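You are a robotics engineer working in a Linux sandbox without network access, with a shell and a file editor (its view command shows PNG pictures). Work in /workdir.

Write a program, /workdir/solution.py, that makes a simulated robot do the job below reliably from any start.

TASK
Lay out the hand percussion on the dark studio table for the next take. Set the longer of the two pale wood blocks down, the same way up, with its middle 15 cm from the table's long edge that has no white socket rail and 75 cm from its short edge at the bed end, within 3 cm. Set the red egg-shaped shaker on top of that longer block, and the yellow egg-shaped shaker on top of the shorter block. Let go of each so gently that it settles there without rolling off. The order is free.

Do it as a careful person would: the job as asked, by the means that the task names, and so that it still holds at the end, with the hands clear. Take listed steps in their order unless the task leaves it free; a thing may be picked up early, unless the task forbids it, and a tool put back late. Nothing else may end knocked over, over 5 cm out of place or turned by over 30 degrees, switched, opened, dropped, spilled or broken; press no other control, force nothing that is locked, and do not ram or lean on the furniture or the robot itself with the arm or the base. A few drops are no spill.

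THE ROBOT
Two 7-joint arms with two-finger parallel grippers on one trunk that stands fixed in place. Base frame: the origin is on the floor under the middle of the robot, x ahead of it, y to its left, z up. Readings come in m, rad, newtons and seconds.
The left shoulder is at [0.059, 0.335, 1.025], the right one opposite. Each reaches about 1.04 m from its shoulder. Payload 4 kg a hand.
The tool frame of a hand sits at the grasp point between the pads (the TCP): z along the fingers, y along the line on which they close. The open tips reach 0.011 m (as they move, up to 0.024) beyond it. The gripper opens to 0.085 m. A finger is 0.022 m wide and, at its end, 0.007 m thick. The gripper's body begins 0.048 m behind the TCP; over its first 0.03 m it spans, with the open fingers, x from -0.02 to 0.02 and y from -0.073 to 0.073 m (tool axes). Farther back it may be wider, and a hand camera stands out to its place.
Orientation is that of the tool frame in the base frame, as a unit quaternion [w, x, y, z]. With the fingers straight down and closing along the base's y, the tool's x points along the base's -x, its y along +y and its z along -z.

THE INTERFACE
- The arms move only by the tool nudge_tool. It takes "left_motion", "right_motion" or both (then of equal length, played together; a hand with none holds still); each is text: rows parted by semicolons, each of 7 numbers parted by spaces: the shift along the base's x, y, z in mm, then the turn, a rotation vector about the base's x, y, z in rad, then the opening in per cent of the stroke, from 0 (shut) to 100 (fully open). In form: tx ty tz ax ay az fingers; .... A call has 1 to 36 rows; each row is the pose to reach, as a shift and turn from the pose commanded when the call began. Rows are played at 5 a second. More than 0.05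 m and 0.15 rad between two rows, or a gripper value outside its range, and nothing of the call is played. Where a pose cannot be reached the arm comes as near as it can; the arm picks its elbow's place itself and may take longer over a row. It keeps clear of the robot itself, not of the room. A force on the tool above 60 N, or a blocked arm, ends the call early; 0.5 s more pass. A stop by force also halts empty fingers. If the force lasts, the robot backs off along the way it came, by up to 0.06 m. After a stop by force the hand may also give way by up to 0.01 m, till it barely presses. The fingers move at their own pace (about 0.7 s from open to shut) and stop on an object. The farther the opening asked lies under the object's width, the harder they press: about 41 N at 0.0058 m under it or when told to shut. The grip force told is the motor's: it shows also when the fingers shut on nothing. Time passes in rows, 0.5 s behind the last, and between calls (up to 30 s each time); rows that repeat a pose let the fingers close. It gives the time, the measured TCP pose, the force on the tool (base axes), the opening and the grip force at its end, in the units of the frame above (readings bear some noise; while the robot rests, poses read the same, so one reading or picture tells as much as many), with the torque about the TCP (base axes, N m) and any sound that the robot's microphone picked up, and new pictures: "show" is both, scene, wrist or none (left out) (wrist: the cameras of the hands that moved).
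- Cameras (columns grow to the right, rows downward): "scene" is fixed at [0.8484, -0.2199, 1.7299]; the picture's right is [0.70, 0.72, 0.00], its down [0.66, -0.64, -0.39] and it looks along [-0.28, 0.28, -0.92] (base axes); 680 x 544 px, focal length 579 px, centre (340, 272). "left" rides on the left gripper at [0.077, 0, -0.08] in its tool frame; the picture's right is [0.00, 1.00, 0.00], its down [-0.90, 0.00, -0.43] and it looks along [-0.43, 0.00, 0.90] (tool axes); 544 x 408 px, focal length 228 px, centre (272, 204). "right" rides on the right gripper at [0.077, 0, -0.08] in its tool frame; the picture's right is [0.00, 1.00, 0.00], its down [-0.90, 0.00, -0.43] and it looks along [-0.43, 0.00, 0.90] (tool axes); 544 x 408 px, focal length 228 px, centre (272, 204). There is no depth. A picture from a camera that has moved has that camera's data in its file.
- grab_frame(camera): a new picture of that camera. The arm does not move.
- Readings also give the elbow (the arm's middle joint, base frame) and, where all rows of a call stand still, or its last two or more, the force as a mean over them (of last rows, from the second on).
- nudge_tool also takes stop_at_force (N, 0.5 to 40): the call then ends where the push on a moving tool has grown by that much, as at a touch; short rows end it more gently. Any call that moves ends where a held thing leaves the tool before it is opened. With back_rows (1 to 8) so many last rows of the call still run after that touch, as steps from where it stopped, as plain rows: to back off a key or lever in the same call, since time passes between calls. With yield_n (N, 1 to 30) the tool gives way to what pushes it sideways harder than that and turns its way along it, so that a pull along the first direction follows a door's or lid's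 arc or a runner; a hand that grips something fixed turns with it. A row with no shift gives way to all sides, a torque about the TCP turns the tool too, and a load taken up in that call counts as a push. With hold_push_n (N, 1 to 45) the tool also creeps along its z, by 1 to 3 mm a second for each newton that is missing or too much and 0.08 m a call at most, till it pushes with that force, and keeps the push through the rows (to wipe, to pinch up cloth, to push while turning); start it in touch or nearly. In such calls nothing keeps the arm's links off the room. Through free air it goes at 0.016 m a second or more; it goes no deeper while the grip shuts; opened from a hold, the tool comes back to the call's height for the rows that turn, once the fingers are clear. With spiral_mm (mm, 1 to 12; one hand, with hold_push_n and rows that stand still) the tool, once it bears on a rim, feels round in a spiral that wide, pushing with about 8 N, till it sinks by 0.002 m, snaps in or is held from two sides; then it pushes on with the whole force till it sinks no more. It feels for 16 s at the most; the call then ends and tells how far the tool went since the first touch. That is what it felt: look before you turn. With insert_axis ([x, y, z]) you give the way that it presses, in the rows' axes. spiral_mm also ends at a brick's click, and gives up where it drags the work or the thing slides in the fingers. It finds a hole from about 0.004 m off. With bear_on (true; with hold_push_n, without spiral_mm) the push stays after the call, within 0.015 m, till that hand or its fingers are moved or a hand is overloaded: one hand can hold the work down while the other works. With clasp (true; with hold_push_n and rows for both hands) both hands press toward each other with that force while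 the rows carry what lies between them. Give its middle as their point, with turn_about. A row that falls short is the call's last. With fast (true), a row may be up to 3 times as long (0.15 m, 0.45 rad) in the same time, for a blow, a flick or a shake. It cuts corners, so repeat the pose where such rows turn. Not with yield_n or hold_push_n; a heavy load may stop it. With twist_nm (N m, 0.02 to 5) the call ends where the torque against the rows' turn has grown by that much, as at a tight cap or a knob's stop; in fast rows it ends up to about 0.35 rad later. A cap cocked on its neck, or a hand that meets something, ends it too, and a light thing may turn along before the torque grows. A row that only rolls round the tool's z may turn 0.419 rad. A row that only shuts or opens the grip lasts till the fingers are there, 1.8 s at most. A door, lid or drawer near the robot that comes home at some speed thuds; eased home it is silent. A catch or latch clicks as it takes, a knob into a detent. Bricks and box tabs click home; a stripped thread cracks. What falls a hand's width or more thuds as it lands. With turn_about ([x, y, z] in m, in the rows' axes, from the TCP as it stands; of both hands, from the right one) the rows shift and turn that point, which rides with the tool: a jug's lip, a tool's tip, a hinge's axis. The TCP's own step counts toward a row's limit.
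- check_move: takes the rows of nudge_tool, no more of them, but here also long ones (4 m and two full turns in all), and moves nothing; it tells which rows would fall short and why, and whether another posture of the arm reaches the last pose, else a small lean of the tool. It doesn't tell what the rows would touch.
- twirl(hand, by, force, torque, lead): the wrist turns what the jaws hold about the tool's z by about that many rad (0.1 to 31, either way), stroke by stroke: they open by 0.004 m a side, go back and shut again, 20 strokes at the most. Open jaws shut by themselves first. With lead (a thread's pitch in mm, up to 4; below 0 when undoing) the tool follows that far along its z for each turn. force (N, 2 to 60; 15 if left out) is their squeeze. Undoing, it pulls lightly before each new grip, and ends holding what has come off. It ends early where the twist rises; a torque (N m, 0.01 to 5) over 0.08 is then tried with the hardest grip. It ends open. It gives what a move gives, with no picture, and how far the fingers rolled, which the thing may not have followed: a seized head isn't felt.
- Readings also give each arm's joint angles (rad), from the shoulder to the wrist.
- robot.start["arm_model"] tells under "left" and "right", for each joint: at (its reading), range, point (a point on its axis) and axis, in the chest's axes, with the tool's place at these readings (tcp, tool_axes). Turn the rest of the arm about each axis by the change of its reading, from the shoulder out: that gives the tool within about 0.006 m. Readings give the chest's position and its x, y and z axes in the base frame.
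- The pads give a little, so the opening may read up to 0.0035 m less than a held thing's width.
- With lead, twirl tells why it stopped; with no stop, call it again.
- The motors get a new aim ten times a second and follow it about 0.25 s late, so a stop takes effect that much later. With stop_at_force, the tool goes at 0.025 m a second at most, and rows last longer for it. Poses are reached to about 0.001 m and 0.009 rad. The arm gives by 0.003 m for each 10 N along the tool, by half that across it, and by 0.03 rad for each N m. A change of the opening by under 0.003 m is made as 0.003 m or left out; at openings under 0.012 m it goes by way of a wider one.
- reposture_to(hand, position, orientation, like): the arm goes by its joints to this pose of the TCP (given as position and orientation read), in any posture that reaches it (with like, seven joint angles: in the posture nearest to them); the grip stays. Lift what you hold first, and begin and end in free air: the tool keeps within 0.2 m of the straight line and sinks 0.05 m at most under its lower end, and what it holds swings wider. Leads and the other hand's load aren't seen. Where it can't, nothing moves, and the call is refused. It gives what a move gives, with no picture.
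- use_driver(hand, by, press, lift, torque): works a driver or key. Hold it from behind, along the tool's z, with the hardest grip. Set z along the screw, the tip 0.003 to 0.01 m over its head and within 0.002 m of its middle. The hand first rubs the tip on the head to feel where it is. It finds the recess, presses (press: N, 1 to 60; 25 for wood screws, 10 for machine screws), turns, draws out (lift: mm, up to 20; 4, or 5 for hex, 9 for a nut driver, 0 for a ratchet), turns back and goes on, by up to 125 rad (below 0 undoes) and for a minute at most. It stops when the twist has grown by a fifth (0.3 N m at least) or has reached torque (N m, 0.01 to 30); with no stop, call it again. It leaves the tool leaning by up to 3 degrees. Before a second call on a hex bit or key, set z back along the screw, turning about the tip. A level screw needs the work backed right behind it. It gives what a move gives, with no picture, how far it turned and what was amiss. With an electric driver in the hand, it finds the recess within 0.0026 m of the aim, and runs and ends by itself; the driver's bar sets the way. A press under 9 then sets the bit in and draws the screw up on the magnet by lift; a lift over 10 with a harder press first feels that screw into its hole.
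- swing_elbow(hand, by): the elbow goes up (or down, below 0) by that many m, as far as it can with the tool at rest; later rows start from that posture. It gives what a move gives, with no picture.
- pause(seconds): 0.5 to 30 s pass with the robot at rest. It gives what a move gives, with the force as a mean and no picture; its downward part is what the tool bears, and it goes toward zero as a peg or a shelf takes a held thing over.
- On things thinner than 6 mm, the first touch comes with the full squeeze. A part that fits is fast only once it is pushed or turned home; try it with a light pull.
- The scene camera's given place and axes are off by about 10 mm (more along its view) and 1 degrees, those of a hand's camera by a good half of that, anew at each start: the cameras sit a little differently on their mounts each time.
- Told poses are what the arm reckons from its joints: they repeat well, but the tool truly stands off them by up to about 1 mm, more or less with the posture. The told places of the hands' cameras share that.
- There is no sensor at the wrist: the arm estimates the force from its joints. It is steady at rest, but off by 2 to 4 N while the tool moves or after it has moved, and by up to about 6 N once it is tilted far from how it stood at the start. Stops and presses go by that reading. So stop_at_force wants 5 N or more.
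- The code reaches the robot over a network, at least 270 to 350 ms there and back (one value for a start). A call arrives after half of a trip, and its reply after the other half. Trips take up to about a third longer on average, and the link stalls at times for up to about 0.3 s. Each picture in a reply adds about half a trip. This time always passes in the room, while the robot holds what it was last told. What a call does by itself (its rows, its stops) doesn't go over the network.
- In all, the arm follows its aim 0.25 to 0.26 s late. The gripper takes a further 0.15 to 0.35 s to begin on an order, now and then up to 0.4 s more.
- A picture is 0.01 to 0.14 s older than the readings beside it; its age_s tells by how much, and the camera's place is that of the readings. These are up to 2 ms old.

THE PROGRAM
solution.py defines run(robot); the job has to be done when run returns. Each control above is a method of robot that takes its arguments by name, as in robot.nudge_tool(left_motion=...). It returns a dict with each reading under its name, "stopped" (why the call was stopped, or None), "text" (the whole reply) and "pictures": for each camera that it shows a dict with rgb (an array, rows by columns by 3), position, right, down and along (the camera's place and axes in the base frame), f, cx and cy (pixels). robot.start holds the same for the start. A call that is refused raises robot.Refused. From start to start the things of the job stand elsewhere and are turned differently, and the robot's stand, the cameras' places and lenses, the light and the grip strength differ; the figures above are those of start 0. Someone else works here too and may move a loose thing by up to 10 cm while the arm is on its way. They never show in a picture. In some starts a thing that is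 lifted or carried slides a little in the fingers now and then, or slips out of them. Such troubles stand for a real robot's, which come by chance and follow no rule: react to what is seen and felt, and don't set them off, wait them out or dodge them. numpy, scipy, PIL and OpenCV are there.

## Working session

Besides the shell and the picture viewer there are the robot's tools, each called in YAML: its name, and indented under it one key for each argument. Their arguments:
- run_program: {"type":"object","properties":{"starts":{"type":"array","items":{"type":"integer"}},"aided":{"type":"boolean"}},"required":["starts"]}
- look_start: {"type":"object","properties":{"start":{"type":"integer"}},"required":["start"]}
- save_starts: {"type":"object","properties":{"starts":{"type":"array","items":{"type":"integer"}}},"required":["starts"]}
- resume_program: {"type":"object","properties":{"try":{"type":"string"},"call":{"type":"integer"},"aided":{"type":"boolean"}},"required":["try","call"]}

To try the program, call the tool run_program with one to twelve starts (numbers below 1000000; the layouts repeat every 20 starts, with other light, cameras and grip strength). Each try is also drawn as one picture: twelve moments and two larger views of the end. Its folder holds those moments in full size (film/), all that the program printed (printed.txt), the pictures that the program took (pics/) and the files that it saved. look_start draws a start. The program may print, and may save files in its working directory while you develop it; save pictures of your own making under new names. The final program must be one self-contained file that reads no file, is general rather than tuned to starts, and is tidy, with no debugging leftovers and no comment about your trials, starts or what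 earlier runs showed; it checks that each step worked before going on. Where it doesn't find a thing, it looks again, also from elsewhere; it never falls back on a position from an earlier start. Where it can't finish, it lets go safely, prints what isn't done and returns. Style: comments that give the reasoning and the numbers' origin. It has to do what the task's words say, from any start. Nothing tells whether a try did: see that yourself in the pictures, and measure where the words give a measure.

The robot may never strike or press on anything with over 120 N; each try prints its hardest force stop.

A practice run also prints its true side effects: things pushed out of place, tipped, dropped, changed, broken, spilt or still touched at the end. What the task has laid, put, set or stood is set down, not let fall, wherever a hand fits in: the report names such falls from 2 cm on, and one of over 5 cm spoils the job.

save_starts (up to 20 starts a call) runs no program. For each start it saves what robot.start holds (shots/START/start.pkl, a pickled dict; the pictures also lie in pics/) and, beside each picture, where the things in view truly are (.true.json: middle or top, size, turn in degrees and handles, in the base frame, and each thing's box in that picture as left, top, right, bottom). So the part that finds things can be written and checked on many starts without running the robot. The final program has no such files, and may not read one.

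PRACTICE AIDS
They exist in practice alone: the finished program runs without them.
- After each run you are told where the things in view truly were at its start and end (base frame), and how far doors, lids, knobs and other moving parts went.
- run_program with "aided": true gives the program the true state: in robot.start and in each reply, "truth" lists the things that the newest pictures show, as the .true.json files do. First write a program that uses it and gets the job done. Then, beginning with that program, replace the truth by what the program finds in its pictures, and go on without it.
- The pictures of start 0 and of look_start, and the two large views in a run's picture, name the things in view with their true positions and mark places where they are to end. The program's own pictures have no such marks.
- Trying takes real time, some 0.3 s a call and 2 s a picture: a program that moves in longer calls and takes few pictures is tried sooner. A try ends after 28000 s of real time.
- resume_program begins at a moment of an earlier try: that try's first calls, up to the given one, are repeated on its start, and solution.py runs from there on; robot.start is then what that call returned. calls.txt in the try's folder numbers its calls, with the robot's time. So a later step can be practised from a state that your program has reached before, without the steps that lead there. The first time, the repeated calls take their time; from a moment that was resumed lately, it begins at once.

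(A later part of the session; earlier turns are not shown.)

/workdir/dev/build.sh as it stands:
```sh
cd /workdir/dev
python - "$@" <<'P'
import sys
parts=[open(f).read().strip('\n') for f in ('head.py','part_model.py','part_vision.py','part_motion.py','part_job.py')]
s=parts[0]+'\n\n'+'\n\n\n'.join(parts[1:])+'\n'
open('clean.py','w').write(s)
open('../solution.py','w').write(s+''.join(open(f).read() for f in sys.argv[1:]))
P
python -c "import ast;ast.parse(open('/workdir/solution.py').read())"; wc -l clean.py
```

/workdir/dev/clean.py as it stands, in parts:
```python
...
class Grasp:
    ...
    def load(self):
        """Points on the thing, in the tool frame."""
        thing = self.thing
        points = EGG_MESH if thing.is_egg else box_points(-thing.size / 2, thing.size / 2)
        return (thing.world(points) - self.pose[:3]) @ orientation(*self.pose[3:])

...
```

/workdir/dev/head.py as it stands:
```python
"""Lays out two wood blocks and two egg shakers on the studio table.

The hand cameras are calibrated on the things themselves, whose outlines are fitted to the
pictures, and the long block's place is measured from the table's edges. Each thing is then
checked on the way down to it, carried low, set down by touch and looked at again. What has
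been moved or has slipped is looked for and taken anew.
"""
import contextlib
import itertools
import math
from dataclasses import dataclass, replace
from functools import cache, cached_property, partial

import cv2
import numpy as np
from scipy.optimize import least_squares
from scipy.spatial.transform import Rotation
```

run_program:
  starts: [460,461,462,463,464,465,466,467,468,469,470,471]
  aided: false

```text
start 460: the program ran to its end; ended at 202 s after 84 calls; force stops 0; side effects: none; picture: runs/062_start460/film.png
truly, at the start (base frame, m): wood block middle [0.697, -0.288, 0.746], turned 20.0 degrees; studio table front top [0.73, 0.01, 0.725], turned 0.0 degrees; egg shaker middle [0.692, -0.166, 0.752], turned -46.0 degrees; egg shaker middle [0.853, 0.191, 0.752], turned 40.0 degrees; wood block middle [0.73, 0.411, 0.746], turned 25.0 degrees; egg shaker middle [0.67, 0.13, 0.752], turned 0.0 degrees
truly, at the end (base frame, m): wood block middle [0.75, 0.018, 0.746], turned 20.0 degrees; studio table front top [0.73, 0.01, 0.725], turned 0.0 degrees; egg shaker middle [0.75, 0.017, 0.795], turned -46.0 degrees; egg shaker middle [0.73, 0.411, 0.795], turned 40.0 degrees; wood block middle [0.73, 0.411, 0.746], turned 25.0 degrees; egg shaker middle [0.67, 0.13, 0.752], turned 0.0 degrees; rechargeable battery middle [0.897, -0.429, 0.735], turned -90.0 degrees; cassette middle [0.915, 0.39, 0.731], turned -86.0 degrees; rechargeable battery middle [0.925, -0.429, 0.735], turned -90.0 degrees; purple instrument cable plug middle [0.941, -0.335, 0.731], turned -91.0 degrees; drum machine step eight button middle [0.923, 0.512, 0.768], slid to -0.0 (shut 0.0, open 0.003); red patch cable plug middle [0.929, 0.236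, 0.729], turned -91.0 degrees; purple instrument cable plug middle [0.941, -0.265, 0.731], turned 91.0 degrees; parts tray middle [0.925, -0.46, 0.734], turned -90.0 degrees; drum machine step seven button middle [0.923, 0.54, 0.768], slid to -0.0 (shut 0.0, open 0.003); nine volt battery middle [0.925, -0.495, 0.737], turned 0.0 degrees
truly, parts that move: drum machine step eight button slides from 0 (shut) to 3 (open) mm: -0 at the start, -0 to -0 on the way, -0 at the end; drum machine step seven button slides from 0 (shut) to 3 (open) mm: -0 at the start, -0 to -0 on the way, -0 at the end; drum machine step six button slides from 0 (shut) to 3 (open) mm: -0 at the start, -0 to -0 on the way, -0 at the end; drum machine fill button slides from 0 (shut) to 3 (open) mm: -0 at the start, -0 to -0 on the way, -0 at the end; drum machine step five button slides from 0 (shut) to 3 (open) mm: -0 at the start, -0 to -0 on the way, -0 at the end; practice pad power button slides from 0 (shut) to 3 (open) mm: -0 at the start, -0 to -0 on the way, -0 at the end; drum machine step one button slides from 0 (shut) to 3 (open) mm: -0 at the start, -0 to -0 on the way, -0 at the end; drum machine step two button slides from 0 (shut) to 3 (open) mm: -0 at the start, -0 to -0 on the way, -0 at the end
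done: the yellow egg is on the short block
done: the long block is at its place
done: the red egg is on the long block

start 461: the program ran to its end; ended at 206 s after 84 calls; force stops 0; side effects: none; picture: runs/062_start461/film.png
truly, at the start (base frame, m): wood block middle [0.748, -0.313, 0.746], turned 20.0 degrees; studio table front top [0.73, 0.06, 0.725], turned 0.0 degrees; egg shaker middle [0.831, -0.146, 0.752], turned 135.0 degrees; egg shaker middle [0.836, 0.33, 0.752], turned 179.0 degrees; wood block middle [0.699, 0.371, 0.746], turned 124.0 degrees; egg shaker middle [0.67, 0.18, 0.752], turned 0.0 degrees
truly, at the end (base frame, m): wood block middle [0.75, 0.072, 0.746], turned 20.0 degrees; studio table front top [0.73, 0.06, 0.725], turned 0.0 degrees; egg shaker middle [0.75, 0.073, 0.795], turned 164.0 degrees; egg shaker middle [0.7, 0.372, 0.795], turned 179.0 degrees; wood block middle [0.699, 0.371, 0.746], turned 124.0 degrees; egg shaker middle [0.67, 0.18, 0.752], turned 0.0 degrees; rechargeable battery middle [0.897, -0.379, 0.735], turned -90.0 degrees; rechargeable battery middle [0.925, -0.379, 0.735], turned -90.0 degrees; red patch cable plug middle [0.929, 0.286, 0.729], turned -91.0 degrees; cassette middle [0.915, 0.44, 0.731], turned -86.0 degrees; parts tray middle [0.925, -0.41, 0.734], turned -90.0 degrees; nine volt battery middle [0.925, -0.445, 0.737], turned 0.0 degrees; purple instrument cable plug middle [0.941, -0.285, 0.731], turned -91.0 degrees; red patch cable plug middle [0.929, 0.234, 0.729], turned 90.0 degrees; alkaline battery middle [0.953, -0.379, 0.735], turned -90.0 degrees; purple instrument cable plug middle [0.941, -0.215, 0.731], turned 91.0 degrees
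truly, parts that move: drum machine step eight button slides from 0 (shut) to 3 (open) mm: -0 at the start, -0 to -0 on the way, -0 at the end; drum machine step seven button slides from 0 (shut) to 3 (open) mm: -0 at the start, -0 to -0 on the way, -0 at the end; drum machine step three button slides from 0 (shut) to 3 (open) mm: -0 at the start, -0 to -0 on the way, -0 at the end; drum machine step four button slides from 0 (shut) to 3 (open) mm: -0 at the start, -0 to -0 on the way, -0 at the end; drum machine step two button slides from 0 (shut) to 3 (open) mm: -0 at the start, -0 to -0 on the way, -0 at the end; drum machine step five button slides from 0 (shut) to 3 (open) mm: -0 at the start, -0 to -0 on the way, -0 at the end; drum machine step one button slides from 0 (shut) to 3 (open) mm: -0 at the start, -0 to -0 on the way, -0 at the end; practice pad power button slides from 0 (shut) to 3 (open) mm: -0 at the start, -0 to -0 on the way, -0 at the end
done: the yellow egg is on the short block
done: the long block is at its place
done: the red egg is on the long block

start 462: the program ran to its end; ended at 335 s after 143 calls; force stops 0; side effects: none; picture: runs/062_start462/film.png
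truly, at the start (base frame, m): wood block middle [0.737, -0.196, 0.746], turned 20.0 degrees; studio table front top [0.73, 0.06, 0.725], turned 0.0 degrees; egg shaker middle [0.805, -0.093, 0.752], turned 138.0 degrees; egg shaker middle [0.806, 0.243, 0.752], turned -58.0 degrees; wood block middle [0.653, 0.376, 0.746], turned -96.0 degrees; egg shaker middle [0.67, 0.18, 0.752], turned 0.0 degrees
truly, at the end (base frame, m): wood block middle [0.749, 0.068, 0.746], turned 14.0 degrees; studio table front top [0.73, 0.06, 0.725], turned 0.0 degrees; egg shaker middle [0.748, 0.068, 0.795], turned 148.0 degrees; egg shaker middle [0.654, 0.375, 0.795], turned -51.0 degrees; wood block middle [0.653, 0.376, 0.746], turned -96.0 degrees; egg shaker middle [0.67, 0.18, 0.752], turned 0.0 degrees; rechargeable battery middle [0.897, -0.379, 0.735], turned -90.0 degrees; rechargeable battery middle [0.925, -0.379, 0.735], turned -90.0 degrees; red patch cable plug middle [0.929, 0.286, 0.729], turned -91.0 degrees; cassette middle [0.915, 0.44, 0.731], turned -86.0 degrees; parts tray middle [0.925, -0.41, 0.734], turned -90.0 degrees; nine volt battery middle [0.925, -0.445, 0.737], turned 0.0 degrees; purple instrument cable plug middle [0.941, -0.285, 0.731], turned -91.0 degrees; red patch cable plug middle [0.929, 0.234, 0.729], turned 90.0 degrees; alkaline battery middle [0.953, -0.379, 0.735], turned -90.0 degrees; purple instrument cable plug middle [0.941, -0.215, 0.731], turned 91.0 degrees
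truly, parts that move: drum machine step three button slides from 0 (shut) to 3 (open) mm: -0 at the start, -0 to -0 on the way, -0 at the end; drum machine step four button slides from 0 (shut) to 3 (open) mm: -0 at the start, -0 to -0 on the way, -0 at the end; drum machine step two button slides from 0 (shut) to 3 (open) mm: -0 at the start, -0 to -0 on the way, -0 at the end; drum machine step five button slides from 0 (shut) to 3 (open) mm: -0 at the start, -0 to -0 on the way, -0 at the end; drum machine step one button slides from 0 (shut) to 3 (open) mm: -0 at the start, -0 to -0 on the way, -0 at the end; drum machine step six button slides from 0 (shut) to 3 (open) mm: -0 at the start, -0 to -0 on the way, -0 at the end; practice pad power button slides from 0 (shut) to 3 (open) mm: -0 at the start, -0 to -0 on the way, -0 at the end; drum machine step seven button slides from 0 (shut) to 3 (open) mm: -0 at the start, -0 to -0 on the way, -0 at the end
the yellow egg has slid in the fingers and is set down beside its block
the yellow egg has slid in the fingers and is set down beside its block
the long block is not in the fingers
done: the yellow egg is on the short block
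done: the long block is at its place
done: the red egg is on the long block

start 463: the program ran to its end; ended at 253 s after 107 calls; force stops 0; side effects: none; picture: runs/062_start463/film.png
truly, at the start (base frame, m): wood block middle [0.762, -0.239, 0.746], turned 20.0 degrees; studio table front top [0.78, 0.01, 0.725], turned 0.0 degrees; egg shaker middle [0.705, -0.129, 0.752], turned 160.0 degrees; egg shaker middle [0.888, 0.145, 0.752], turned -84.0 degrees; wood block middle [0.862, 0.385, 0.746], turned -110.0 degrees; egg shaker middle [0.72, 0.13, 0.752], turned 0.0 degrees
truly, at the end (base frame, m): wood block middle [0.802, 0.018, 0.746], turned 20.0 degrees; studio table front top [0.78, 0.01, 0.725], turned 0.0 degrees; egg shaker middle [0.802, 0.019, 0.795], turned 150.0 degrees; egg shaker middle [0.861, 0.385, 0.795], turned -83.0 degrees; wood block middle [0.862, 0.385, 0.746], turned -110.0 degrees; egg shaker middle [0.72, 0.13, 0.752], turned 0.0 degrees; rechargeable battery middle [0.947, -0.429, 0.735], turned -90.0 degrees; cassette middle [0.965, 0.39, 0.731], turned -86.0 degrees; rechargeable battery middle [0.975, -0.429, 0.735], turned -90.0 degrees; purple instrument cable plug middle [0.991, -0.335, 0.731], turned -91.0 degrees
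truly, parts that move: drum machine step eight button slides from 0 (shut) to 3 (open) mm: -0 at the start, -0 to -0 on the way, -0 at the end; drum machine step seven button slides from 0 (shut) to 3 (open) mm: -0 at the start, -0 to -0 on the way, -0 at the end; drum machine step six button slides from 0 (shut) to 3 (open) mm: -0 at the start, -0 to -0 on the way, -0 at the end; drum machine fill button slides from 0 (shut) to 3 (open) mm: -0 at the start, -0 to -0 on the way, -0 at the end; drum machine step five button slides from 0 (shut) to 3 (open) mm: -0 at the start, -0 to -0 on the way, -0 at the end; practice pad power button slides from 0 (shut) to 3 (open) mm: -0 at the start, -0 to -0 on the way, -0 at the end; drum machine step one button slides from 0 (shut) to 3 (open) mm: -0 at the start, -0 to -0 on the way, -0 at the end; drum machine step two button slides from 0 (shut) to 3 (open) mm: -0 at the start, -0 to -0 on the way, -0 at the end
the red egg has slid in the fingers and is set down beside its block
done: the yellow egg is on the short block
done: the long block is at its place
done: the red egg is on the long block

start 464: the program ran to its end; ended at 210 s after 84 calls; force stops 0; side effects: none; picture: runs/062_start464/film.png
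truly, at the start (base frame, m): wood block middle [0.629, -0.284, 0.746], turned 20.0 degrees; studio table front top [0.68, 0.06, 0.725], turned 0.0 degrees; egg shaker middle [0.68, -0.134, 0.752], turned -138.0 degrees; egg shaker middle [0.782, 0.227, 0.752], turned 176.0 degrees; wood block middle [0.729, 0.338, 0.746], turned -82.0 degrees; egg shaker middle [0.62, 0.18, 0.752], turned 0.0 degrees; red patch cable plug middle [0.879, 0.234, 0.729], turned 90.0 degrees; red patch cable plug middle [0.879, 0.286, 0.729], turned -91.0 degrees; yellow patch cable plug middle [0.879, 0.177, 0.729], turned 91.0 degrees
truly, at the end (base frame, m): wood block middle [0.699, 0.07, 0.746], turned 20.0 degrees; studio table front top [0.68, 0.06, 0.725], turned 0.0 degrees; egg shaker middle [0.699, 0.071, 0.795], turned -130.0 degrees; egg shaker middle [0.73, 0.339, 0.795], turned 175.0 degrees; wood block middle [0.729, 0.338, 0.746], turned -82.0 degrees; egg shaker middle [0.62, 0.18, 0.752], turned 0.0 degrees; rechargeable battery middle [0.847, -0.379, 0.735], turned -90.0 degrees; rechargeable battery middle [0.875, -0.379, 0.735], turned -90.0 degrees; red patch cable plug middle [0.879, 0.286, 0.729], turned -91.0 degrees; cassette middle [0.865, 0.44, 0.731], turned -86.0 degrees; parts tray middle [0.875, -0.41, 0.734], turned -90.0 degrees; nine volt battery middle [0.875, -0.445, 0.737], turned 0.0 degrees; purple instrument cable plug middle [0.891, -0.285, 0.731], turned -91.0 degrees; red patch cable plug middle [0.879, 0.234, 0.729], turned 90.0 degrees; alkaline battery middle [0.903, -0.379, 0.735], turned -90.0 degrees; purple instrument cable plug middle [0.891, -0.215, 0.731], turned 91.0 degrees
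truly, parts that move: drum machine step eight button slides from 0 (shut) to 3 (open) mm: -0 at the start, -0 to -0 on the way, -0 at the end; drum machine step seven button slides from 0 (shut) to 3 (open) mm: -0 at the start, -0 to -0 on the way, -0 at the end; drum machine fill button slides from 0 (shut) to 3 (open) mm: -0 at the start, -0 to -0 on the way, -0 at the end; drum machine clear button slides from 0 (shut) to 3 (open) mm: -0 at the start, -0 to -0 on the way, -0 at the end; drum machine play button slides from 0 (shut) to 3 (open) mm: -0 at the start, -0 to -0 on the way, -0 at the end; drum machine step three button slides from 0 (shut) to 3 (open) mm: -0 at the start, -0 to -0 on the way, -0 at the end; drum machine step four button slides from 0 (shut) to 3 (open) mm: -0 at the start, -0 to -0 on the way, -0 at the end; drum machine step two button slides from 0 (shut) to 3 (open) mm: -0 at the start, -0 to -0 on the way, -0 at the end
done: the yellow egg is on the short block
done: the long block is at its place
done: the red egg is on the long block

start 465: the program ran to its end; ended at 223 s after 92 calls; force stops 0; side effects: none; picture: runs/062_start465/film.png
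truly, at the start (base frame, m): wood block middle [0.761, -0.389, 0.746], turned 20.0 degrees; studio table front top [0.78, 0.01, 0.725], turned 0.0 degrees; egg shaker middle [0.898, -0.141, 0.752], turned -70.0 degrees; egg shaker middle [0.671, 0.222, 0.752], turned 47.0 degrees; wood block middle [0.836, 0.224, 0.746], turned 70.0 degrees; egg shaker middle [0.72, 0.13, 0.752], turned 0.0 degrees
truly, at the end (base frame, m): wood block middle [0.799, 0.019, 0.746], turned 21.0 degrees; studio table front top [0.78, 0.01, 0.725], turned 0.0 degrees; egg shaker middle [0.8, 0.019, 0.795], turned -51.0 degrees; egg shaker middle [0.836, 0.223, 0.795], turned 45.0 degrees; wood block middle [0.836, 0.224, 0.746], turned 70.0 degrees; egg shaker middle [0.72, 0.13, 0.752], turned 0.0 degrees; rechargeable battery middle [0.947, -0.429, 0.735], turned -90.0 degrees; cassette middle [0.965, 0.39, 0.731], turned -86.0 degrees; rechargeable battery middle [0.975, -0.429, 0.735], turned -90.0 degrees; purple instrument cable plug middle [0.991, -0.335, 0.731], turned -91.0 degrees
truly, parts that move: practice pad power button slides from 0 (shut) to 3 (open) mm: -0 at the start, -0 to -0 on the way, -0 at the end; drum machine step one button slides from 0 (shut) to 3 (open) mm: -0 at the start, -0 to -0 on the way, -0 at the end; drum machine step two button slides from 0 (shut) to 3 (open) mm: -0 at the start, -0 to -0 on the way, -0 at the end; drum machine step three button slides from 0 (shut) to 3 (open) mm: -0 at the start, -0 to -0 on the way, -0 at the end; drum machine step four button slides from 0 (shut) to 3 (open) mm: -0 at the start, -0 to -0 on the way, -0 at the end; drum machine step five button slides from 0 (shut) to 3 (open) mm: -0 at the start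, -0 to -0 on the way, -0 at the end; drum machine step six button slides from 0 (shut) to 3 (open) mm: -0 at the start, -0 to -0 on the way, -0 at the end; drum machine step seven button slides from 0 (shut) to 3 (open) mm: -0 at the start, -0 to -0 on the way, -0 at the end
the long block is not where it was
done: the yellow egg is on the short block
done: the long block is at its place
done: the red egg is on the long block

start 466: the program ran to its end; ended at 74 s after 15 calls; force stops 0; side effects: none; picture: runs/062_start466/film.png
truly, at the start (base frame, m): wood block middle [0.696, -0.202, 0.746], turned 20.0 degrees; studio table front top [0.73, 0.06, 0.725], turned 0.0 degrees; egg shaker middle [0.814, -0.07, 0.752], turned 104.0 degrees; egg shaker middle [0.79, 0.281, 0.752], turned -79.0 degrees; wood block middle [0.643, 0.395, 0.746], turned 76.0 degrees; egg shaker middle [0.67, 0.18, 0.752], turned 0.0 degrees
truly, at the end (base frame, m): wood block middle [0.696, -0.202, 0.746], turned 20.0 degrees; studio table front top [0.73, 0.06, 0.725], turned 0.0 degrees; egg shaker middle [0.814, -0.07, 0.752], turned 104.0 degrees; egg shaker middle [0.79, 0.281, 0.752], turned -79.0 degrees; wood block middle [0.643, 0.395, 0.746], turned 76.0 degrees; egg shaker middle [0.67, 0.18, 0.752], turned 0.0 degrees; rechargeable battery middle [0.897, -0.379, 0.735], turned -90.0 degrees; rechargeable battery middle [0.925, -0.379, 0.735], turned -90.0 degrees; red patch cable plug middle [0.929, 0.286, 0.729], turned -91.0 degrees; parts tray middle [0.925, -0.41, 0.734], turned -90.0 degrees; cassette middle [0.915, 0.44, 0.731], turned -86.0 degrees; nine volt battery middle [0.925, -0.445, 0.737], turned 0.0 degrees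; purple instrument cable plug middle [0.941, -0.285, 0.731], turned -91.0 degrees; red patch cable plug middle [0.929, 0.234, 0.729], turned 90.0 degrees; alkaline battery middle [0.953, -0.379, 0.735], turned -90.0 degrees; purple instrument cable plug middle [0.941, -0.215, 0.731], turned 91.0 degrees
the left hand fell short
the left hand fell short
the left hand fell short
the left hand fell short
the left hand fell short
the left hand fell short
NOT DONE: the yellow egg is not on the short block
NOT DONE: the long block is not at its place
NOT DONE: the red egg is not on the long block

start 467: the program ran to its end; ended at 254 s after 110 calls; force stops 0; side effects: none; picture: runs/062_start467/film.png
truly, at the start (base frame, m): wood block middle [0.717, -0.397, 0.746], turned 20.0 degrees; studio table front top [0.78, 0.01, 0.725], turned 0.0 degrees; egg shaker middle [0.743, -0.277, 0.752], turned 136.0 degrees; egg shaker middle [0.805, 0.202, 0.752], turned -179.0 degrees; wood block middle [0.715, 0.28, 0.746], turned 108.0 degrees; egg shaker middle [0.72, 0.13, 0.752], turned 0.0 degrees
truly, at the end (base frame, m): wood block middle [0.8, 0.018, 0.746], turned 20.0 degrees; studio table front top [0.78, 0.01, 0.725], turned 0.0 degrees; egg shaker middle [0.799, 0.017, 0.795], turned 156.0 degrees; egg shaker middle [0.716, 0.28, 0.795], turned -174.0 degrees; wood block middle [0.715, 0.28, 0.746], turned 107.0 degrees; egg shaker middle [0.72, 0.13, 0.752], turned 0.0 degrees; rechargeable battery middle [0.947, -0.429, 0.735], turned -90.0 degrees; cassette middle [0.965, 0.39, 0.731], turned -86.0 degrees; rechargeable battery middle [0.975, -0.429, 0.735], turned -90.0 degrees; purple instrument cable plug middle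 [0.991, -0.335, 0.731], turned -91.0 degrees
truly, parts that move: practice pad power button slides from 0 (shut) to 3 (open) mm: -0 at the start, -0 to -0 on the way, -0 at the end; drum machine step one button slides from 0 (shut) to 3 (open) mm: -0 at the start, -0 to -0 on the way, -0 at the end; drum machine step two button slides from 0 (shut) to 3 (open) mm: -0 at the start, -0 to -0 on the way, -0 at the end; drum machine step three button slides from 0 (shut) to 3 (open) mm: -0 at the start, -0 to -0 on the way, -0 at the end; drum machine step four button slides from 0 (shut) to 3 (open) mm: -0 at the start, -0 to -0 on the way, -0 at the end; drum machine step five button slides from 0 (shut) to 3 (open) mm: -0 at the start, -0 to -0 on the way, -0 at the end; drum machine step six button slides from 0 (shut) to 3 (open) mm: -0 at the start, -0 to -0 on the way, -0 at the end; drum machine step seven button slides from 0 (shut) to 3 (open) mm: -0 at the start, -0 to -0 on the way, -0 at the end
the yellow egg has slid in the fingers and is set down beside its block
done: the yellow egg is on the short block
done: the long block is at its place
done: the red egg is on the long block

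start 468: the program ran to its end; ended at 211 s after 84 calls; force stops 0; side effects: none; picture: runs/062_start468/film.png
truly, at the start (base frame, m): wood block middle [0.722, -0.392, 0.746], turned 20.0 degrees; studio table front top [0.73, 0.01, 0.725], turned 0.0 degrees; egg shaker middle [0.744, -0.195, 0.752], turned 116.0 degrees; egg shaker middle [0.828, 0.21, 0.752], turned -107.0 degrees; wood block middle [0.696, 0.295, 0.746], turned 75.0 degrees; egg shaker middle [0.67, 0.13, 0.752], turned 0.0 degrees
truly, at the end (base frame, m): wood block middle [0.75, 0.02, 0.746], turned 20.0 degrees; studio table front top [0.73, 0.01, 0.725], turned 0.0 degrees; egg shaker middle [0.75, 0.021, 0.795], turned 116.0 degrees; egg shaker middle [0.697, 0.295, 0.795], turned -117.0 degrees; wood block middle [0.696, 0.295, 0.746], turned 75.0 degrees; egg shaker middle [0.67, 0.13, 0.752], turned 0.0 degrees; rechargeable battery middle [0.897, -0.429, 0.735], turned -90.0 degrees; cassette middle [0.915, 0.39, 0.731], turned -86.0 degrees; rechargeable battery middle [0.925, -0.429, 0.735], turned -90.0 degrees; purple instrument cable plug middle [0.941, -0.335, 0.731], turned -91.0 degrees; drum machine step eight button middle [0.923, 0.512, 0.768], slid to -0.0 (shut 0.0, open 0.003); red patch cable plug middle [0.929, 0.236, 0.729], turned -91.0 degrees; purple instrument cable plug middle [0.941, -0.265, 0.731], turned 91.0 degrees; parts tray middle [0.925, -0.46, 0.734], turned -90.0 degrees; nine volt battery middle [0.925, -0.495, 0.737], turned 0.0 degrees; green patch cable plug middle [0.929, -0.187, 0.729], turned -91.0 degrees
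truly, parts that move: drum machine step eight button slides from 0 (shut) to 3 (open) mm: -0 at the start, -0 to -0 on the way, -0 at the end; drum machine step seven button slides from 0 (shut) to 3 (open) mm: -0 at the start, -0 to -0 on the way, -0 at the end; practice pad power button slides from 0 (shut) to 3 (open) mm: -0 at the start, -0 to -0 on the way, -0 at the end; drum machine step one button slides from 0 (shut) to 3 (open) mm: -0 at the start, -0 to -0 on the way, -0 at the end; drum machine step two button slides from 0 (shut) to 3 (open) mm: -0 at the start, -0 to -0 on the way, -0 at the end; drum machine step three button slides from 0 (shut) to 3 (open) mm: -0 at the start, -0 to -0 on the way, -0 at the end; drum machine step four button slides from 0 (shut) to 3 (open) mm: -0 at the start, -0 to -0 on the way, -0 at the end; drum machine step five button slides from 0 (shut) to 3 (open) mm: -0 at the start, -0 to -0 on the way, -0 at the end
done: the yellow egg is on the short block
done: the long block is at its place
done: the red egg is on the long block

start 469: the program ran to its end; ended at 200 s after 84 calls; force stops 0; side effects: none; picture: runs/062_start469/film.png
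truly, at the start (base frame, m): wood block middle [0.701, -0.285, 0.746], turned 20.0 degrees; studio table front top [0.73, 0.01, 0.725], turned 0.0 degrees; egg shaker middle [0.815, -0.169, 0.752], turned 49.0 degrees; egg shaker middle [0.804, 0.407, 0.752], turned 16.0 degrees; wood block middle [0.685, 0.384, 0.746], turned -40.0 degrees; egg shaker middle [0.67, 0.13, 0.752], turned 0.0 degrees
truly, at the end (base frame, m): wood block middle [0.749, 0.021, 0.746], turned 20.0 degrees; studio table front top [0.73, 0.01, 0.725], turned 0.0 degrees; egg shaker middle [0.75, 0.022, 0.795], turned 50.0 degrees; egg shaker middle [0.686, 0.384, 0.795], turned 26.0 degrees; wood block middle [0.685, 0.384, 0.746], turned -40.0 degrees; egg shaker middle [0.67, 0.13, 0.752], turned 0.0 degrees; rechargeable battery middle [0.897, -0.429, 0.735], turned -90.0 degrees; cassette middle [0.915, 0.39, 0.731], turned -86.0 degrees; rechargeable battery middle [0.925, -0.429, 0.735], turned -90.0 degrees; purple instrument cable plug middle [0.941, -0.335, 0.731], turned -91.0 degrees; drum machine step eight button middle [0.923, 0.512, 0.768], slid to -0.0 (shut 0.0, open 0.003); red patch cable plug middle [0.929, 0.236, 0.729], turned -91.0 degrees; purple instrument cable plug middle [0.941, -0.265, 0.731], turned 91.0 degrees; parts tray middle [0.925, -0.46, 0.734], turned -90.0 degrees; drum machine step seven button middle [0.923, 0.54, 0.768], slid to -0.0 (shut 0.0, open 0.003); nine volt battery middle [0.925, -0.495, 0.737], turned 0.0 degrees
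truly, parts that move: drum machine step eight button slides from 0 (shut) to 3 (open) mm: -0 at the start, -0 to -0 on the way, -0 at the end; drum machine step seven button slides from 0 (shut) to 3 (open) mm: -0 at the start, -0 to -0 on the way, -0 at the end; drum machine step six button slides from 0 (shut) to 3 (open) mm: -0 at the start, -0 to -0 on the way, -0 at the end; drum machine step five button slides from 0 (shut) to 3 (open) mm: -0 at the start, -0 to -0 on the way, -0 at the end; practice pad power button slides from 0 (shut) to 3 (open) mm: -0 at the start, -0 to -0 on the way, -0 at the end; drum machine step one button slides from 0 (shut) to 3 (open) mm: -0 at the start, -0 to -0 on the way, -0 at the end; drum machine step two button slides from 0 (shut) to 3 (open) mm: -0 at the start, -0 to -0 on the way, -0 at the end; drum machine step three button slides from 0 (shut) to 3 (open) mm: -0 at the start, -0 to -0 on the way, -0 at the end
done: the yellow egg is on the short block
done: the long block is at its place
done: the red egg is on the long block

start 470: the program ran to its end; ended at 272 s after 115 calls; force stops 0; side effects: none; picture: runs/062_start470/film.png
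truly, at the start (base frame, m): wood block middle [0.838, -0.22, 0.746], turned 20.0 degrees; studio table front top [0.78, -0.04, 0.725], turned 0.0 degrees; egg shaker middle [0.672, -0.208, 0.752], turned -28.0 degrees; egg shaker middle [0.825, 0.156, 0.752], turned 109.0 degrees; wood block middle [0.829, 0.484, 0.746], turned 91.0 degrees; egg shaker middle [0.72, 0.08, 0.752], turned 0.0 degrees
truly, at the end (base frame, m): wood block middle [0.801, -0.03, 0.746], turned 20.0 degrees; studio table front top [0.78, -0.04, 0.725], turned 0.0 degrees; egg shaker middle [0.8, -0.03, 0.795], turned -25.0 degrees; egg shaker middle [0.829, 0.483, 0.795], turned 107.0 degrees; wood block middle [0.829, 0.484, 0.746], turned 91.0 degrees; egg shaker middle [0.72, 0.08, 0.752], turned 0.0 degrees; cassette middle [0.965, 0.34, 0.731], turned -86.0 degrees; drum machine step eight button middle [0.973, 0.462, 0.768], slid to -0.0 (shut 0.0, open 0.003); rechargeable battery middle [0.947, -0.479, 0.735], turned -90.0 degrees; drum machine step seven button middle [0.973, 0.49, 0.768], slid to -0.0 (shut 0.0, open 0.003); purple instrument cable plug middle [0.991, -0.315, 0.731], turned 91.0 degrees
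truly, parts that move: drum machine step eight button slides from 0 (shut) to 3 (open) mm: -0 at the start, -0 to -0 on the way, -0 at the end; drum machine step seven button slides from 0 (shut) to 3 (open) mm: -0 at the start, -0 to -0 on the way, -0 at the end; drum machine step six button slides from 0 (shut) to 3 (open) mm: -0 at the start, -0 to -0 on the way, -0 at the end; drum machine step five button slides from 0 (shut) to 3 (open) mm: -0 at the start, -0 to -0 on the way, -0 at the end; drum machine fill button slides from 0 (shut) to 3 (open) mm: -0 at the start, -0 to -0 on the way, -0 at the end; drum machine step four button slides from 0 (shut) to 3 (open) mm: -0 at the start, -0 to -0 on the way, -0 at the end; practice pad power button slides from 0 (shut) to 3 (open) mm: -0 at the start, -0 to -0 on the way, -0 at the end; drum machine step one button slides from 0 (shut) to 3 (open) mm: -0 at the start, -0 to -0 on the way, -0 at the end
the long block is not where it was
the red egg has slid in the fingers and is set down beside its block
done: the yellow egg is on the short block
done: the long block is at its place
done: the red egg is on the long block

start 471: the program ran to its end; ended at 200 s after 84 calls; force stops 0; side effects: none; picture: runs/062_start471/film.png
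truly, at the start (base frame, m): wood block middle [0.757, -0.275, 0.746], turned 20.0 degrees; studio table front top [0.73, 0.01, 0.725], turned 0.0 degrees; egg shaker middle [0.724, -0.164, 0.752], turned 45.0 degrees; egg shaker middle [0.742, 0.218, 0.752], turned -116.0 degrees; wood block middle [0.784, 0.392, 0.746], turned -88.0 degrees; egg shaker middle [0.67, 0.13, 0.752], turned 0.0 degrees
truly, at the end (base frame, m): wood block middle [0.749, 0.019, 0.746], turned 20.0 degrees; studio table front top [0.73, 0.01, 0.725], turned 0.0 degrees; egg shaker middle [0.75, 0.019, 0.795], turned 45.0 degrees; egg shaker middle [0.785, 0.393, 0.795], turned -117.0 degrees; wood block middle [0.784, 0.392, 0.746], turned -87.0 degrees; egg shaker middle [0.67, 0.13, 0.752], turned 0.0 degrees; rechargeable battery middle [0.897, -0.429, 0.735], turned -90.0 degrees; cassette middle [0.915, 0.39, 0.731], turned -86.0 degrees; rechargeable battery middle [0.925, -0.429, 0.735], turned -90.0 degrees; purple instrument cable plug middle [0.941, -0.335, 0.731], turned -91.0 degrees; drum machine step eight button middle [0.923, 0.512, 0.768], slid to -0.0 (shut 0.0, open 0.003); red patch cable plug middle [0.929, 0.236, 0.729], turned -91.0 degrees; purple instrument cable plug middle [0.941, -0.265, 0.731], turned 91.0 degrees; parts tray middle [0.925, -0.46, 0.734], turned -90.0 degrees; drum machine step seven button middle [0.923, 0.54, 0.768], slid to -0.0 (shut 0.0, open 0.003); nine volt battery middle [0.925, -0.495, 0.737], turned 0.0 degrees
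truly, parts that move: drum machine step eight button slides from 0 (shut) to 3 (open) mm: -0 at the start, -0 to -0 on the way, -0 at the end; drum machine step seven button slides from 0 (shut) to 3 (open) mm: -0 at the start, -0 to -0 on the way, -0 at the end; drum machine step six button slides from 0 (shut) to 3 (open) mm: -0 at the start, -0 to -0 on the way, -0 at the end; practice pad power button slides from 0 (shut) to 3 (open) mm: -0 at the start, -0 to -0 on the way, -0 at the end; drum machine step one button slides from 0 (shut) to 3 (open) mm: -0 at the start, -0 to -0 on the way, -0 at the end; drum machine step two button slides from 0 (shut) to 3 (open) mm: -0 at the start, -0 to -0 on the way, -0 at the end; drum machine step three button slides from 0 (shut) to 3 (open) mm: -0 at the start, -0 to -0 on the way, -0 at the end; drum machine step four button slides from 0 (shut) to 3 (open) mm: -0 at the start, -0 to -0 on the way, -0 at the end
done: the yellow egg is on the short block
done: the long block is at its place
done: the red egg is on the long block
```

```bash
cd /workdir/runs/062_start466 && ls . pics | head -60 && cut -c1-420 calls.txt
```

```text
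.:
calls.txt
film
film.png
pics
printed.txt
solution.py

pics:
000_left.json
000_left.png
000_right.json
000_right.png
000_scene.json
000_scene.png
001_left.json
001_left.png
001_right.json
001_right.png
003_left.json
003_left.png
003_right.json
003_right.png
005_left.json
005_left.png
005_right.json
005_right.png
006_left.json
006_left.png
006_right.json
006_right.png
008_left.json
008_left.png
008_right.json
008_right.png
009_left.json
009_left.png
009_right.json
009_right.png
011_left.json
011_left.png
011_right.json
011_right.png
012_left.json
012_left.png
012_right.json
012_right.png
014_left.json
014_left.png
014_right.json
014_right.png
015_left.json
015_left.png
015_right.json
015_right.png
017_left.json
017_left.png
017_right.json
017_right.png
018_left.json
1 6.1 s nudge_tool
2 12.9 s nudge_tool
3 15.8 s nudge_tool
4 21.7 s nudge_tool
5 24.8 s nudge_tool
6 31.9 s nudge_tool
7 34.7 s nudge_tool
8 41.0 s nudge_tool
9 44.2 s nudge_tool
10 50.8 s nudge_tool
11 53.7 s nudge_tool
12 60.3 s nudge_tool
13 64.1 s nudge_tool
14 71.2 s reposture_to
15 73.6 s reposture_to
```

View /workdir/runs/062_start466/film.png

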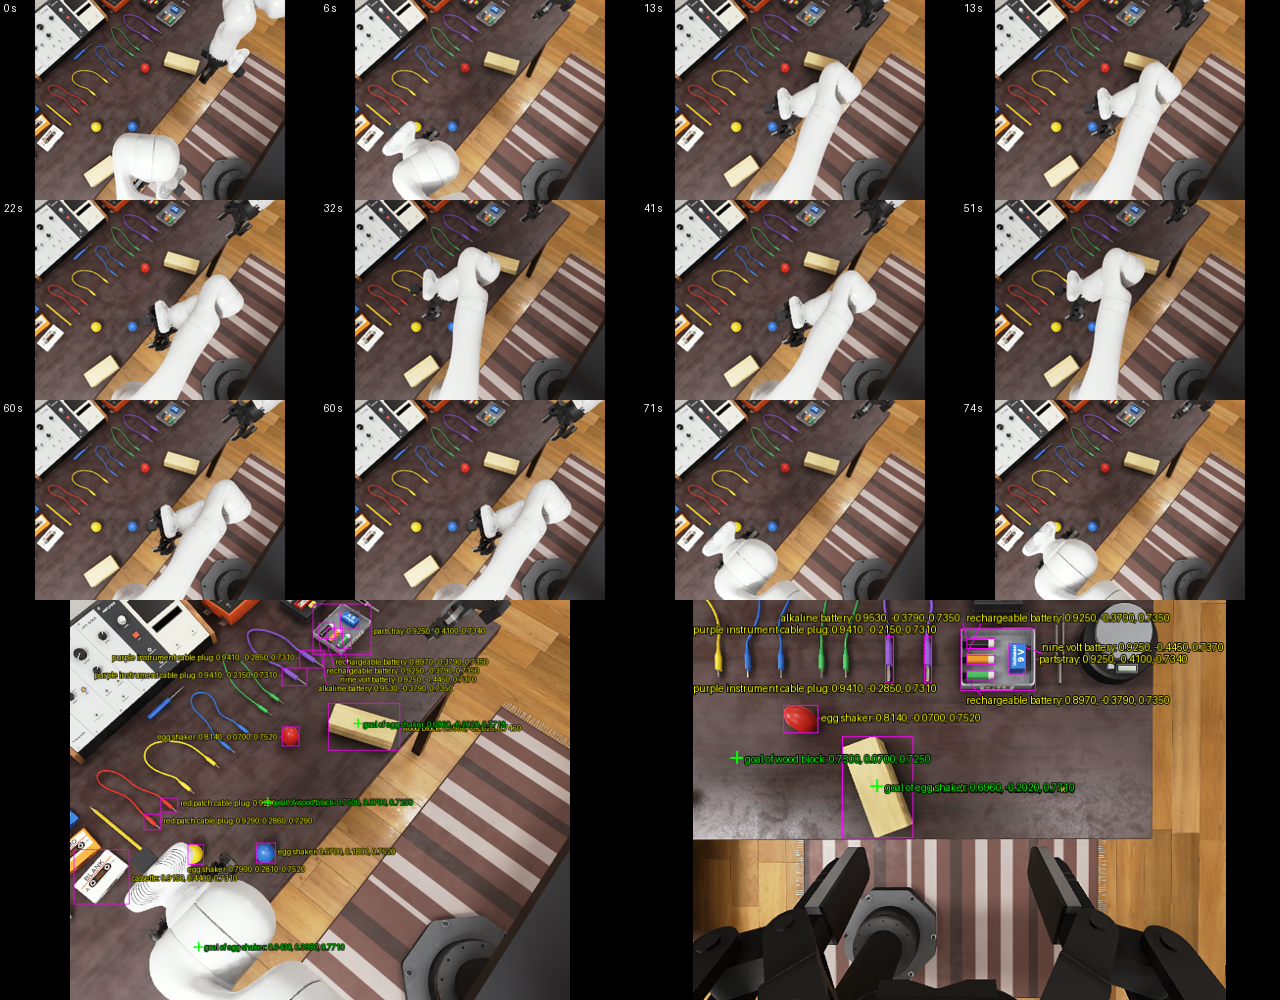

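```bash
cd /workdir/dev && cp clean.py v062.py && cat tail_dev.py && python - <<'P'
import json,glob
for f in sorted(glob.glob('/workdir/runs/062_start466/pics/*_left.json')):
    d=json.load(open(f)); print(f[-13:], {k:d[k] for k in d if k in('position','along','right')})
P
bash build.sh tail_dev.py
```

```text
# ======== development recorder
import pickle, time, traceback
class Rec:
    def __init__(s, robot):
        s.r = robot; s.start = robot.start; s.Refused = robot.Refused; s.log = [('start', {}, dict(robot.start))]
    def nudge_tool(s, **k): return s.note(k, s.r.nudge_tool(**k))
    def reposture_to(s, **k): return s.note(k, s.r.reposture_to(**k))
    def pause(s, **k): return s.note(k, s.r.pause(**k))
    def note(s, k, rep):
        st = [f.name for f in traceback.extract_stack() if f.name not in ('nudge_tool', 'note', 'call', 'reposture_to', '_run_code', '_run_module_as_main', 'play', 'attempt', 'run', '_run', 'work', '<module>', '<genexpr>', 'look', 'move')]
        s.log.append(('/'.join(st[-4:]), k, dict(rep)))
        if rep['stopped'] and 'touch_down' not in st: print('   STOP', rep['t'], st[-3:], rep['stopped'])
        return rep
_run = run
def run(robot):
    rec = Rec(robot); t0 = time.process_time()
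    try: _run(rec)
    finally:
        print('t', rec.log[-1][2]['t'], 'calls', len(rec.log), 'cpu %.0f' % (time.process_time() - t0))
        out = []
        for tag, k, r in rec.log:
            r = dict(r); r['pictures'] = {c: {**{a: b for a, b in p.items() if a != 'rgb'}, 'png': cv2.imencode('.png', p['rgb'])[1]} for c, p in (r.get('pictures') or {}).items()}
            out.append((tag, k, r))
        pickle.dump(out, open('log.pkl', 'wb'))
000_left.json {'position': [0.3949, 0.2695, 1.0984], 'right': [-0.0015, 1.0, -0.0023], 'along': [0.4318, -0.0014, -0.902]}
001_left.json {'position': [0.6748, 0.3263, 1.1348], 'right': [-0.0021, -1.0, 0.0006], 'along': [-0.0051, -0.0006, -1.0]}
003_left.json {'position': [0.6351, 0.1931, 1.0592], 'right': [0.7463, -0.6656, 0.0035], 'along': [0.1538, 0.1673, -0.9738]}
005_left.json {'position': [0.6153, 0.3262, 1.1347], 'right': [0.0025, -1.0, 0.0045], 'along': [-0.0091, -0.0045, -0.9999]}
006_left.json {'position': [0.5719, 0.1904, 1.057], 'right': [0.7571, -0.6533, 0.0003], 'along': [0.1502, 0.1737, -0.9733]}
008_left.json {'position': [0.7361, 0.3266, 1.1349], 'right': [0.0048, -1.0, -0.0012], 'along': [-0.0101, 0.0011, -0.9999]}
009_left.json {'position': [0.7507, 0.2114, 1.0687], 'right': [0.6752, -0.7377, 0.006], 'along': [0.1511, 0.1303, -0.9799]}
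011_left.json {'position': [0.6347, 0.326, 1.1359], 'right': [-0.0008, -1.0, -0.0003], 'along': [-0.0029, 0.0003, -1.0]}
012_left.json {'position': [0.5924, 0.1911, 1.057], 'right': [0.7557, -0.655, 0.0017], 'along': [0.152, 0.1729, -0.9731]}
014_left.json {'position': [0.7158, 0.3267, 1.1351], 'right': [0.0021, -1.0, -0.0009], 'along': [-0.0081, 0.0009, -1.0]}
015_left.json {'position': [0.7397, 0.207, 1.0675], 'right': [0.681, -0.7322, 0.0039], 'along': [0.1518, 0.136, -0.979]}
017_left.json {'position': [0.5944, 0.3267, 1.1358], 'right': [0.0009, -1.0, 0.0009], 'along': [-0.0018, -0.0009, -1.0]}
018_left.json {'position': [0.5509, 0.1906, 1.0577], 'right': [0.7552, -0.6554, 0.005], 'along': [0.1522, 0.1678, -0.974]}
1347 clean.py
```

run_program:
  starts: [466]
  aided: false

```text
start 466: the program ran to its end; ended at 72 s after 15 calls; force stops 0; side effects: none; picture: runs/063_start466/film.png
truly, at the start (base frame, m): wood block middle [0.696, -0.202, 0.746], turned 20.0 degrees; studio table front top [0.73, 0.06, 0.725], turned 0.0 degrees; egg shaker middle [0.814, -0.07, 0.752], turned 104.0 degrees; egg shaker middle [0.79, 0.281, 0.752], turned -79.0 degrees; wood block middle [0.643, 0.395, 0.746], turned 76.0 degrees; egg shaker middle [0.67, 0.18, 0.752], turned 0.0 degrees
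truly, at the end (base frame, m): wood block middle [0.696, -0.202, 0.746], turned 20.0 degrees; studio table front top [0.73, 0.06, 0.725], turned 0.0 degrees; egg shaker middle [0.814, -0.07, 0.752], turned 104.0 degrees; egg shaker middle [0.79, 0.281, 0.752], turned -79.0 degrees; wood block middle [0.643, 0.395, 0.746], turned 76.0 degrees; egg shaker middle [0.67, 0.18, 0.752], turned 0.0 degrees; rechargeable battery middle [0.897, -0.379, 0.735], turned -90.0 degrees; rechargeable battery middle [0.925, -0.379, 0.735], turned -90.0 degrees; red patch cable plug middle [0.929, 0.286, 0.729], turned -91.0 degrees; parts tray middle [0.925, -0.41, 0.734], turned -90.0 degrees; cassette middle [0.915, 0.44, 0.731], turned -86.0 degrees; nine volt battery middle [0.925, -0.445, 0.737], turned 0.0 degrees; purple instrument cable plug middle [0.941, -0.285, 0.731], turned -91.0 degrees; red patch cable plug middle [0.929, 0.234, 0.729], turned 90.0 degrees; alkaline battery middle [0.953, -0.379, 0.735], turned -90.0 degrees; purple instrument cable plug middle [0.941, -0.215, 0.731], turned 91.0 degrees
the left hand fell short
the left hand fell short
the left hand fell short
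the left hand fell short
the left hand fell short
the left hand fell short
NOT DONE: the yellow egg is not on the short block
NOT DONE: the long block is not at its place
NOT DONE: the red egg is not on the long block
t 71.9 calls 16 cpu 21
```

```bash
cd /workdir/dev && bash build.sh && python - <<'P'
import pickle, numpy as np
np.set_printoptions(precision=3, suppress=True, linewidth=200)
log=pickle.load(open('/workdir/runs/063_start466/log.pkl','rb'))
m=log[0][2]['arm_model']
for s in ('left','right'):
    print(s, np.array(m[s]['range']).T, np.array(m[s]['at']), np.array(m[s]['axis'])[6])
for tag,k,r in log:
    print(tag, r['t'], r.get('stopped'))
    for s in ('left','right'):
        print('   ', s, np.array(r[s+'_position']), np.array(r[s+'_joint angles']), np.array(r[s+'_elbow']))
print(log[2][2]['text'])
print(log[2][1])
P
```

```text
1347 clean.py
left [[-3.054 -2.199 -3.054  0.035 -3.054 -2.042 -3.054]
 [ 3.054  2.199  3.054  2.531  3.054  2.042  3.054]] [ 2.406 -0.844  1.45   1.637  0.837  1.616  2.175] [ 0.    -0.001 -1.   ]
right [[-3.054 -2.199 -3.054  0.035 -3.054 -2.042 -3.054]
 [ 3.054  2.199  3.054  2.531  3.054  2.042  3.054]] [ 0.032  0.628 -0.643  1.395  0.383  1.242  2.435] [-0.001  0.     1.   ]
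start 0.0 None
    left [0.472 0.27  1.019] [ 2.405 -0.845  1.45   1.637  0.836  1.616  2.175] [0.297 0.53  1.309]
    right [ 0.528 -0.131  0.959] [ 0.031  0.628 -0.644  1.396  0.382  1.243  2.435] [ 0.304 -0.329  1.367]
survey 6.1 None
    left [0.64  0.326 1.03 ] [ 2.581 -0.456  2.36   1.564  0.487  0.846 -0.349] [0.222 0.412 1.405]
    right [ 0.64  -0.335  1.03 ] [ 0.051  0.372  0.098  1.545 -0.075  0.791  0.072] [ 0.213 -0.328  1.417]
survey 13.0 None
    left [0.629 0.186 0.947] [ 3.056 -1.168  1.648  1.492  1.717  1.927 -2.147] [0.444 0.351 1.196]
    right [ 0.67  -0.35   0.941] [-0.749  0.789 -0.707  1.485 -0.248  0.731  1.367] [ 0.272 -0.536  1.324]
survey 16.0 None
    left [0.58  0.325 1.031] [ 2.304 -1.077  1.178  1.761  1.382  1.602 -1.045] [0.313 0.597 1.23 ]
    right [ 0.58  -0.336  1.029] [ 0.052  0.239  0.089  1.737 -0.052  0.731  0.068] [ 0.16  -0.33   1.433]
survey 22.1 None
    left [0.566 0.184 0.948] [ 3.06  -1.045  1.724  1.672  1.532  1.869 -2.325] [0.421 0.347 1.241]
    right [ 0.608 -0.349  0.94 ] [-0.878  0.712 -0.773  1.682 -0.295  0.677  1.445] [ 0.228 -0.543  1.346]
survey 25.1 None
    left [0.701 0.326 1.03 ] [ 2.492 -1.091  1.391  1.351  1.438  1.518 -0.773] [0.362 0.545 1.224]
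    right [ 0.7   -0.335  1.03 ] [ 0.099  0.511  0.182  1.326 -0.131  0.878  0.098] [ 0.266 -0.315  1.391]
survey 31.7 None
    left [0.741 0.201 0.959] [ 3.06  -1.19   1.702  1.147  1.813  1.731 -1.721] [0.448 0.349 1.187]
    right [ 0.728 -0.348  0.952] [-0.506  0.771 -0.415  1.309 -0.405  0.798  1.3  ] [ 0.312 -0.476  1.328]
survey 34.5 None
    left [0.601 0.327 1.03 ] [ 2.347 -1.114  1.18   1.696  1.428  1.635 -1.007] [0.329 0.591 1.216]
    right [ 0.6   -0.336  1.03 ] [ 0.213  0.286  0.307  1.679 -0.173  0.761  0.166] [ 0.179 -0.31   1.428]
survey 40.8 None
    left [0.587 0.183 0.946] [ 3.061 -1.138  1.644  1.607  1.639  1.96  -2.271] [0.439 0.348 1.207]
    right [ 0.629 -0.349  0.94 ] [-0.744  0.684 -0.585  1.625 -0.459  0.726  1.569] [ 0.249 -0.513  1.353]
survey 43.9 None
    left [0.679 0.327 1.03 ] [ 2.456 -1.107  1.326  1.431  1.456  1.555 -0.82 ] [0.356 0.559 1.218]
    right [ 0.68  -0.335  1.03 ] [ 0.213  0.469  0.354  1.414 -0.243  0.853  0.183] [ 0.249 -0.295  1.399]
survey 50.7 None
    left [0.731 0.198 0.959] [ 3.058 -1.223  1.627  1.178  1.868  1.799 -1.744] [0.453 0.351 1.174]
    right [ 0.708 -0.348  0.951] [-0.508  0.724 -0.379  1.393 -0.476  0.775  1.377] [ 0.299 -0.47   1.341]
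survey 53.5 None
    left [0.56  0.326 1.029] [ 2.304 -1.119  1.098  1.817  1.396  1.681 -1.093] [0.318 0.604 1.214]
    right [ 0.56  -0.335  1.031] [ 0.286  0.194  0.372  1.805 -0.155  0.724  0.154] [ 0.141 -0.312  1.437]
survey 59.5 None
    left [0.545 0.184 0.948] [ 3.06  -1.014  1.728  1.737  1.491  1.855 -2.382] [0.414 0.346 1.252]
    right [ 0.587 -0.35   0.941] [-0.744  0.586 -0.487  1.765 -0.627  0.731  1.738] [ 0.225 -0.49   1.377]
stand_by 62.5 None
    left [0.64  0.327 1.031] [ 2.379 -1.072  1.299  1.573  1.408  1.538 -0.911] [0.332 0.576 1.231]
    right [ 0.641 -0.336  1.03 ] [ 0.33   0.391  0.499  1.557 -0.312  0.815  0.262] [ 0.217 -0.283  1.413]
stand_by/poise 69.5 None
    left [0.64  0.326 1.03 ] [ 0.01   0.375  0.007  1.538 -0.002  0.798 -0.003] [0.214 0.334 1.416]
    right [ 0.64  -0.336  1.03 ] [ 0.328  0.391  0.497  1.559 -0.312  0.813  0.264] [ 0.216 -0.283  1.413]
stand_by/poise 71.9 None
    left [0.64  0.326 1.03 ] [ 0.01   0.374  0.007  1.538 -0.002  0.796 -0.003] [0.214 0.334 1.416]
    right [ 0.64  -0.336  1.03 ] [-0.016  0.375  0.002  1.538 -0.016  0.798  0.023] [ 0.214 -0.338  1.416]
t: 13.0
left_position: [0.6286, 0.1856, 0.9469]
left_orientation: [-0.133, 0.859, 0.391, 0.302]
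left_ft_force: [-0.8, 1.6, 1.9]
left_wrist_torque: [-0.13, -0.03, 0.02]
left_opening: 0.0851
left_grasp_force: 0.0
left_joint angles: [3.056, -1.168, 1.648, 1.492, 1.717, 1.927, -2.147]
left_elbow: [0.444, 0.3512, 1.196]
left hand out of reach, approached as far as the arm can: row 8 (row 8: joint 1 at its end (1 is at the shoulder); short by 0.017 m and 0.087 rad)
right_position: [0.6699, -0.3502, 0.941]
right_orientation: [-0.151, 0.84, 0.419, 0.309]
right_ft_force: [0.2, -2.8, 2.1]
right_wrist_torque: [0.02, 0.0, -0.01]
right_opening: 0.0851
right_grasp_force: 0.1
right_joint angles: [-0.749, 0.789, -0.707, 1.485, -0.248, 0.731, 1.367]
right_elbow: [0.272, -0.536, 1.324]
left joints allow a turn about the tool's z of: [5.061, -0.873]
right joints allow a turn about the tool's z of: [5.061, -2.618]
chest position: [0.0003, -0.0, 1.0248]
chest axes: [[1.0, 0.0, 0.0], [0.0, 1.0, 0.0], [0.0, 0.0, 1.0]]
{'left_motion': '-1.5511 -19.4306 -11.2750 -0.0020 -0.0332 0.1162 100.0000; -3.1022 -38.8611 -22.5499 0.0039 -0.0662 0.2323 100.0000; -4.6533 -58.2917 -33.8249 0.0135 -0.0988 0.3483 100.0000; -6.2044 -77.7223 -45.0998 0.0270 -0.1307 0.4641 100.0000; -7.7555 -97.1528 -56.3748 0.0444 -0.1616 0.5796 100.0000; -9.3066 -116.5834 -67.6498 0.0656 -0.1915 0.6948 100.0000; -10.8577 -136.0140 -78.9247 0.0906 -0.2199 0.8096 100.0000; -12.4089 -155.4445 -90.1997 0.1195 -0.2467 0.9240 100.0000; -13.9600 -174.8751 -101.4746 0.1523 -0.2716 1.0377 100.0000; -13.9600 -174.8751 -101.4746 0.1523 -0.2716 1.0377 100.0000', 'right_motion': '3.7372 -1.8393 -11.2527 -0.0020 -0.0330 0.1162 100.0000; 7.4745 -3.6785 -22.5055 0.0038 -0.0658 0.2323 100.0000; 11.2117 -5.5178 -33.7582 0.0134 -0.0982 0.3483 100.0000; 14.9489 -7.3570 -45.0110 0.0268 -0.1298 0.4641 100.0000; 18.6862 -9.1963 -56.2637 0.0441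 -0.1606 0.5797 100.0000; 22.4234 -11.0355 -67.5164 0.0651 -0.1902 0.6949 100.0000; 26.1606 -12.8748 -78.7692 0.0900 -0.2185 0.8097 100.0000; 29.8979 -14.7140 -90.0219 0.1187 -0.2451 0.9240 100.0000; 33.6351 -16.5533 -101.2746 0.1513 -0.2698 1.0378 100.0000; 33.6351 -16.5533 -101.2746 0.1513 -0.2698 1.0378 100.0000', 'show': 'wrist'}
```

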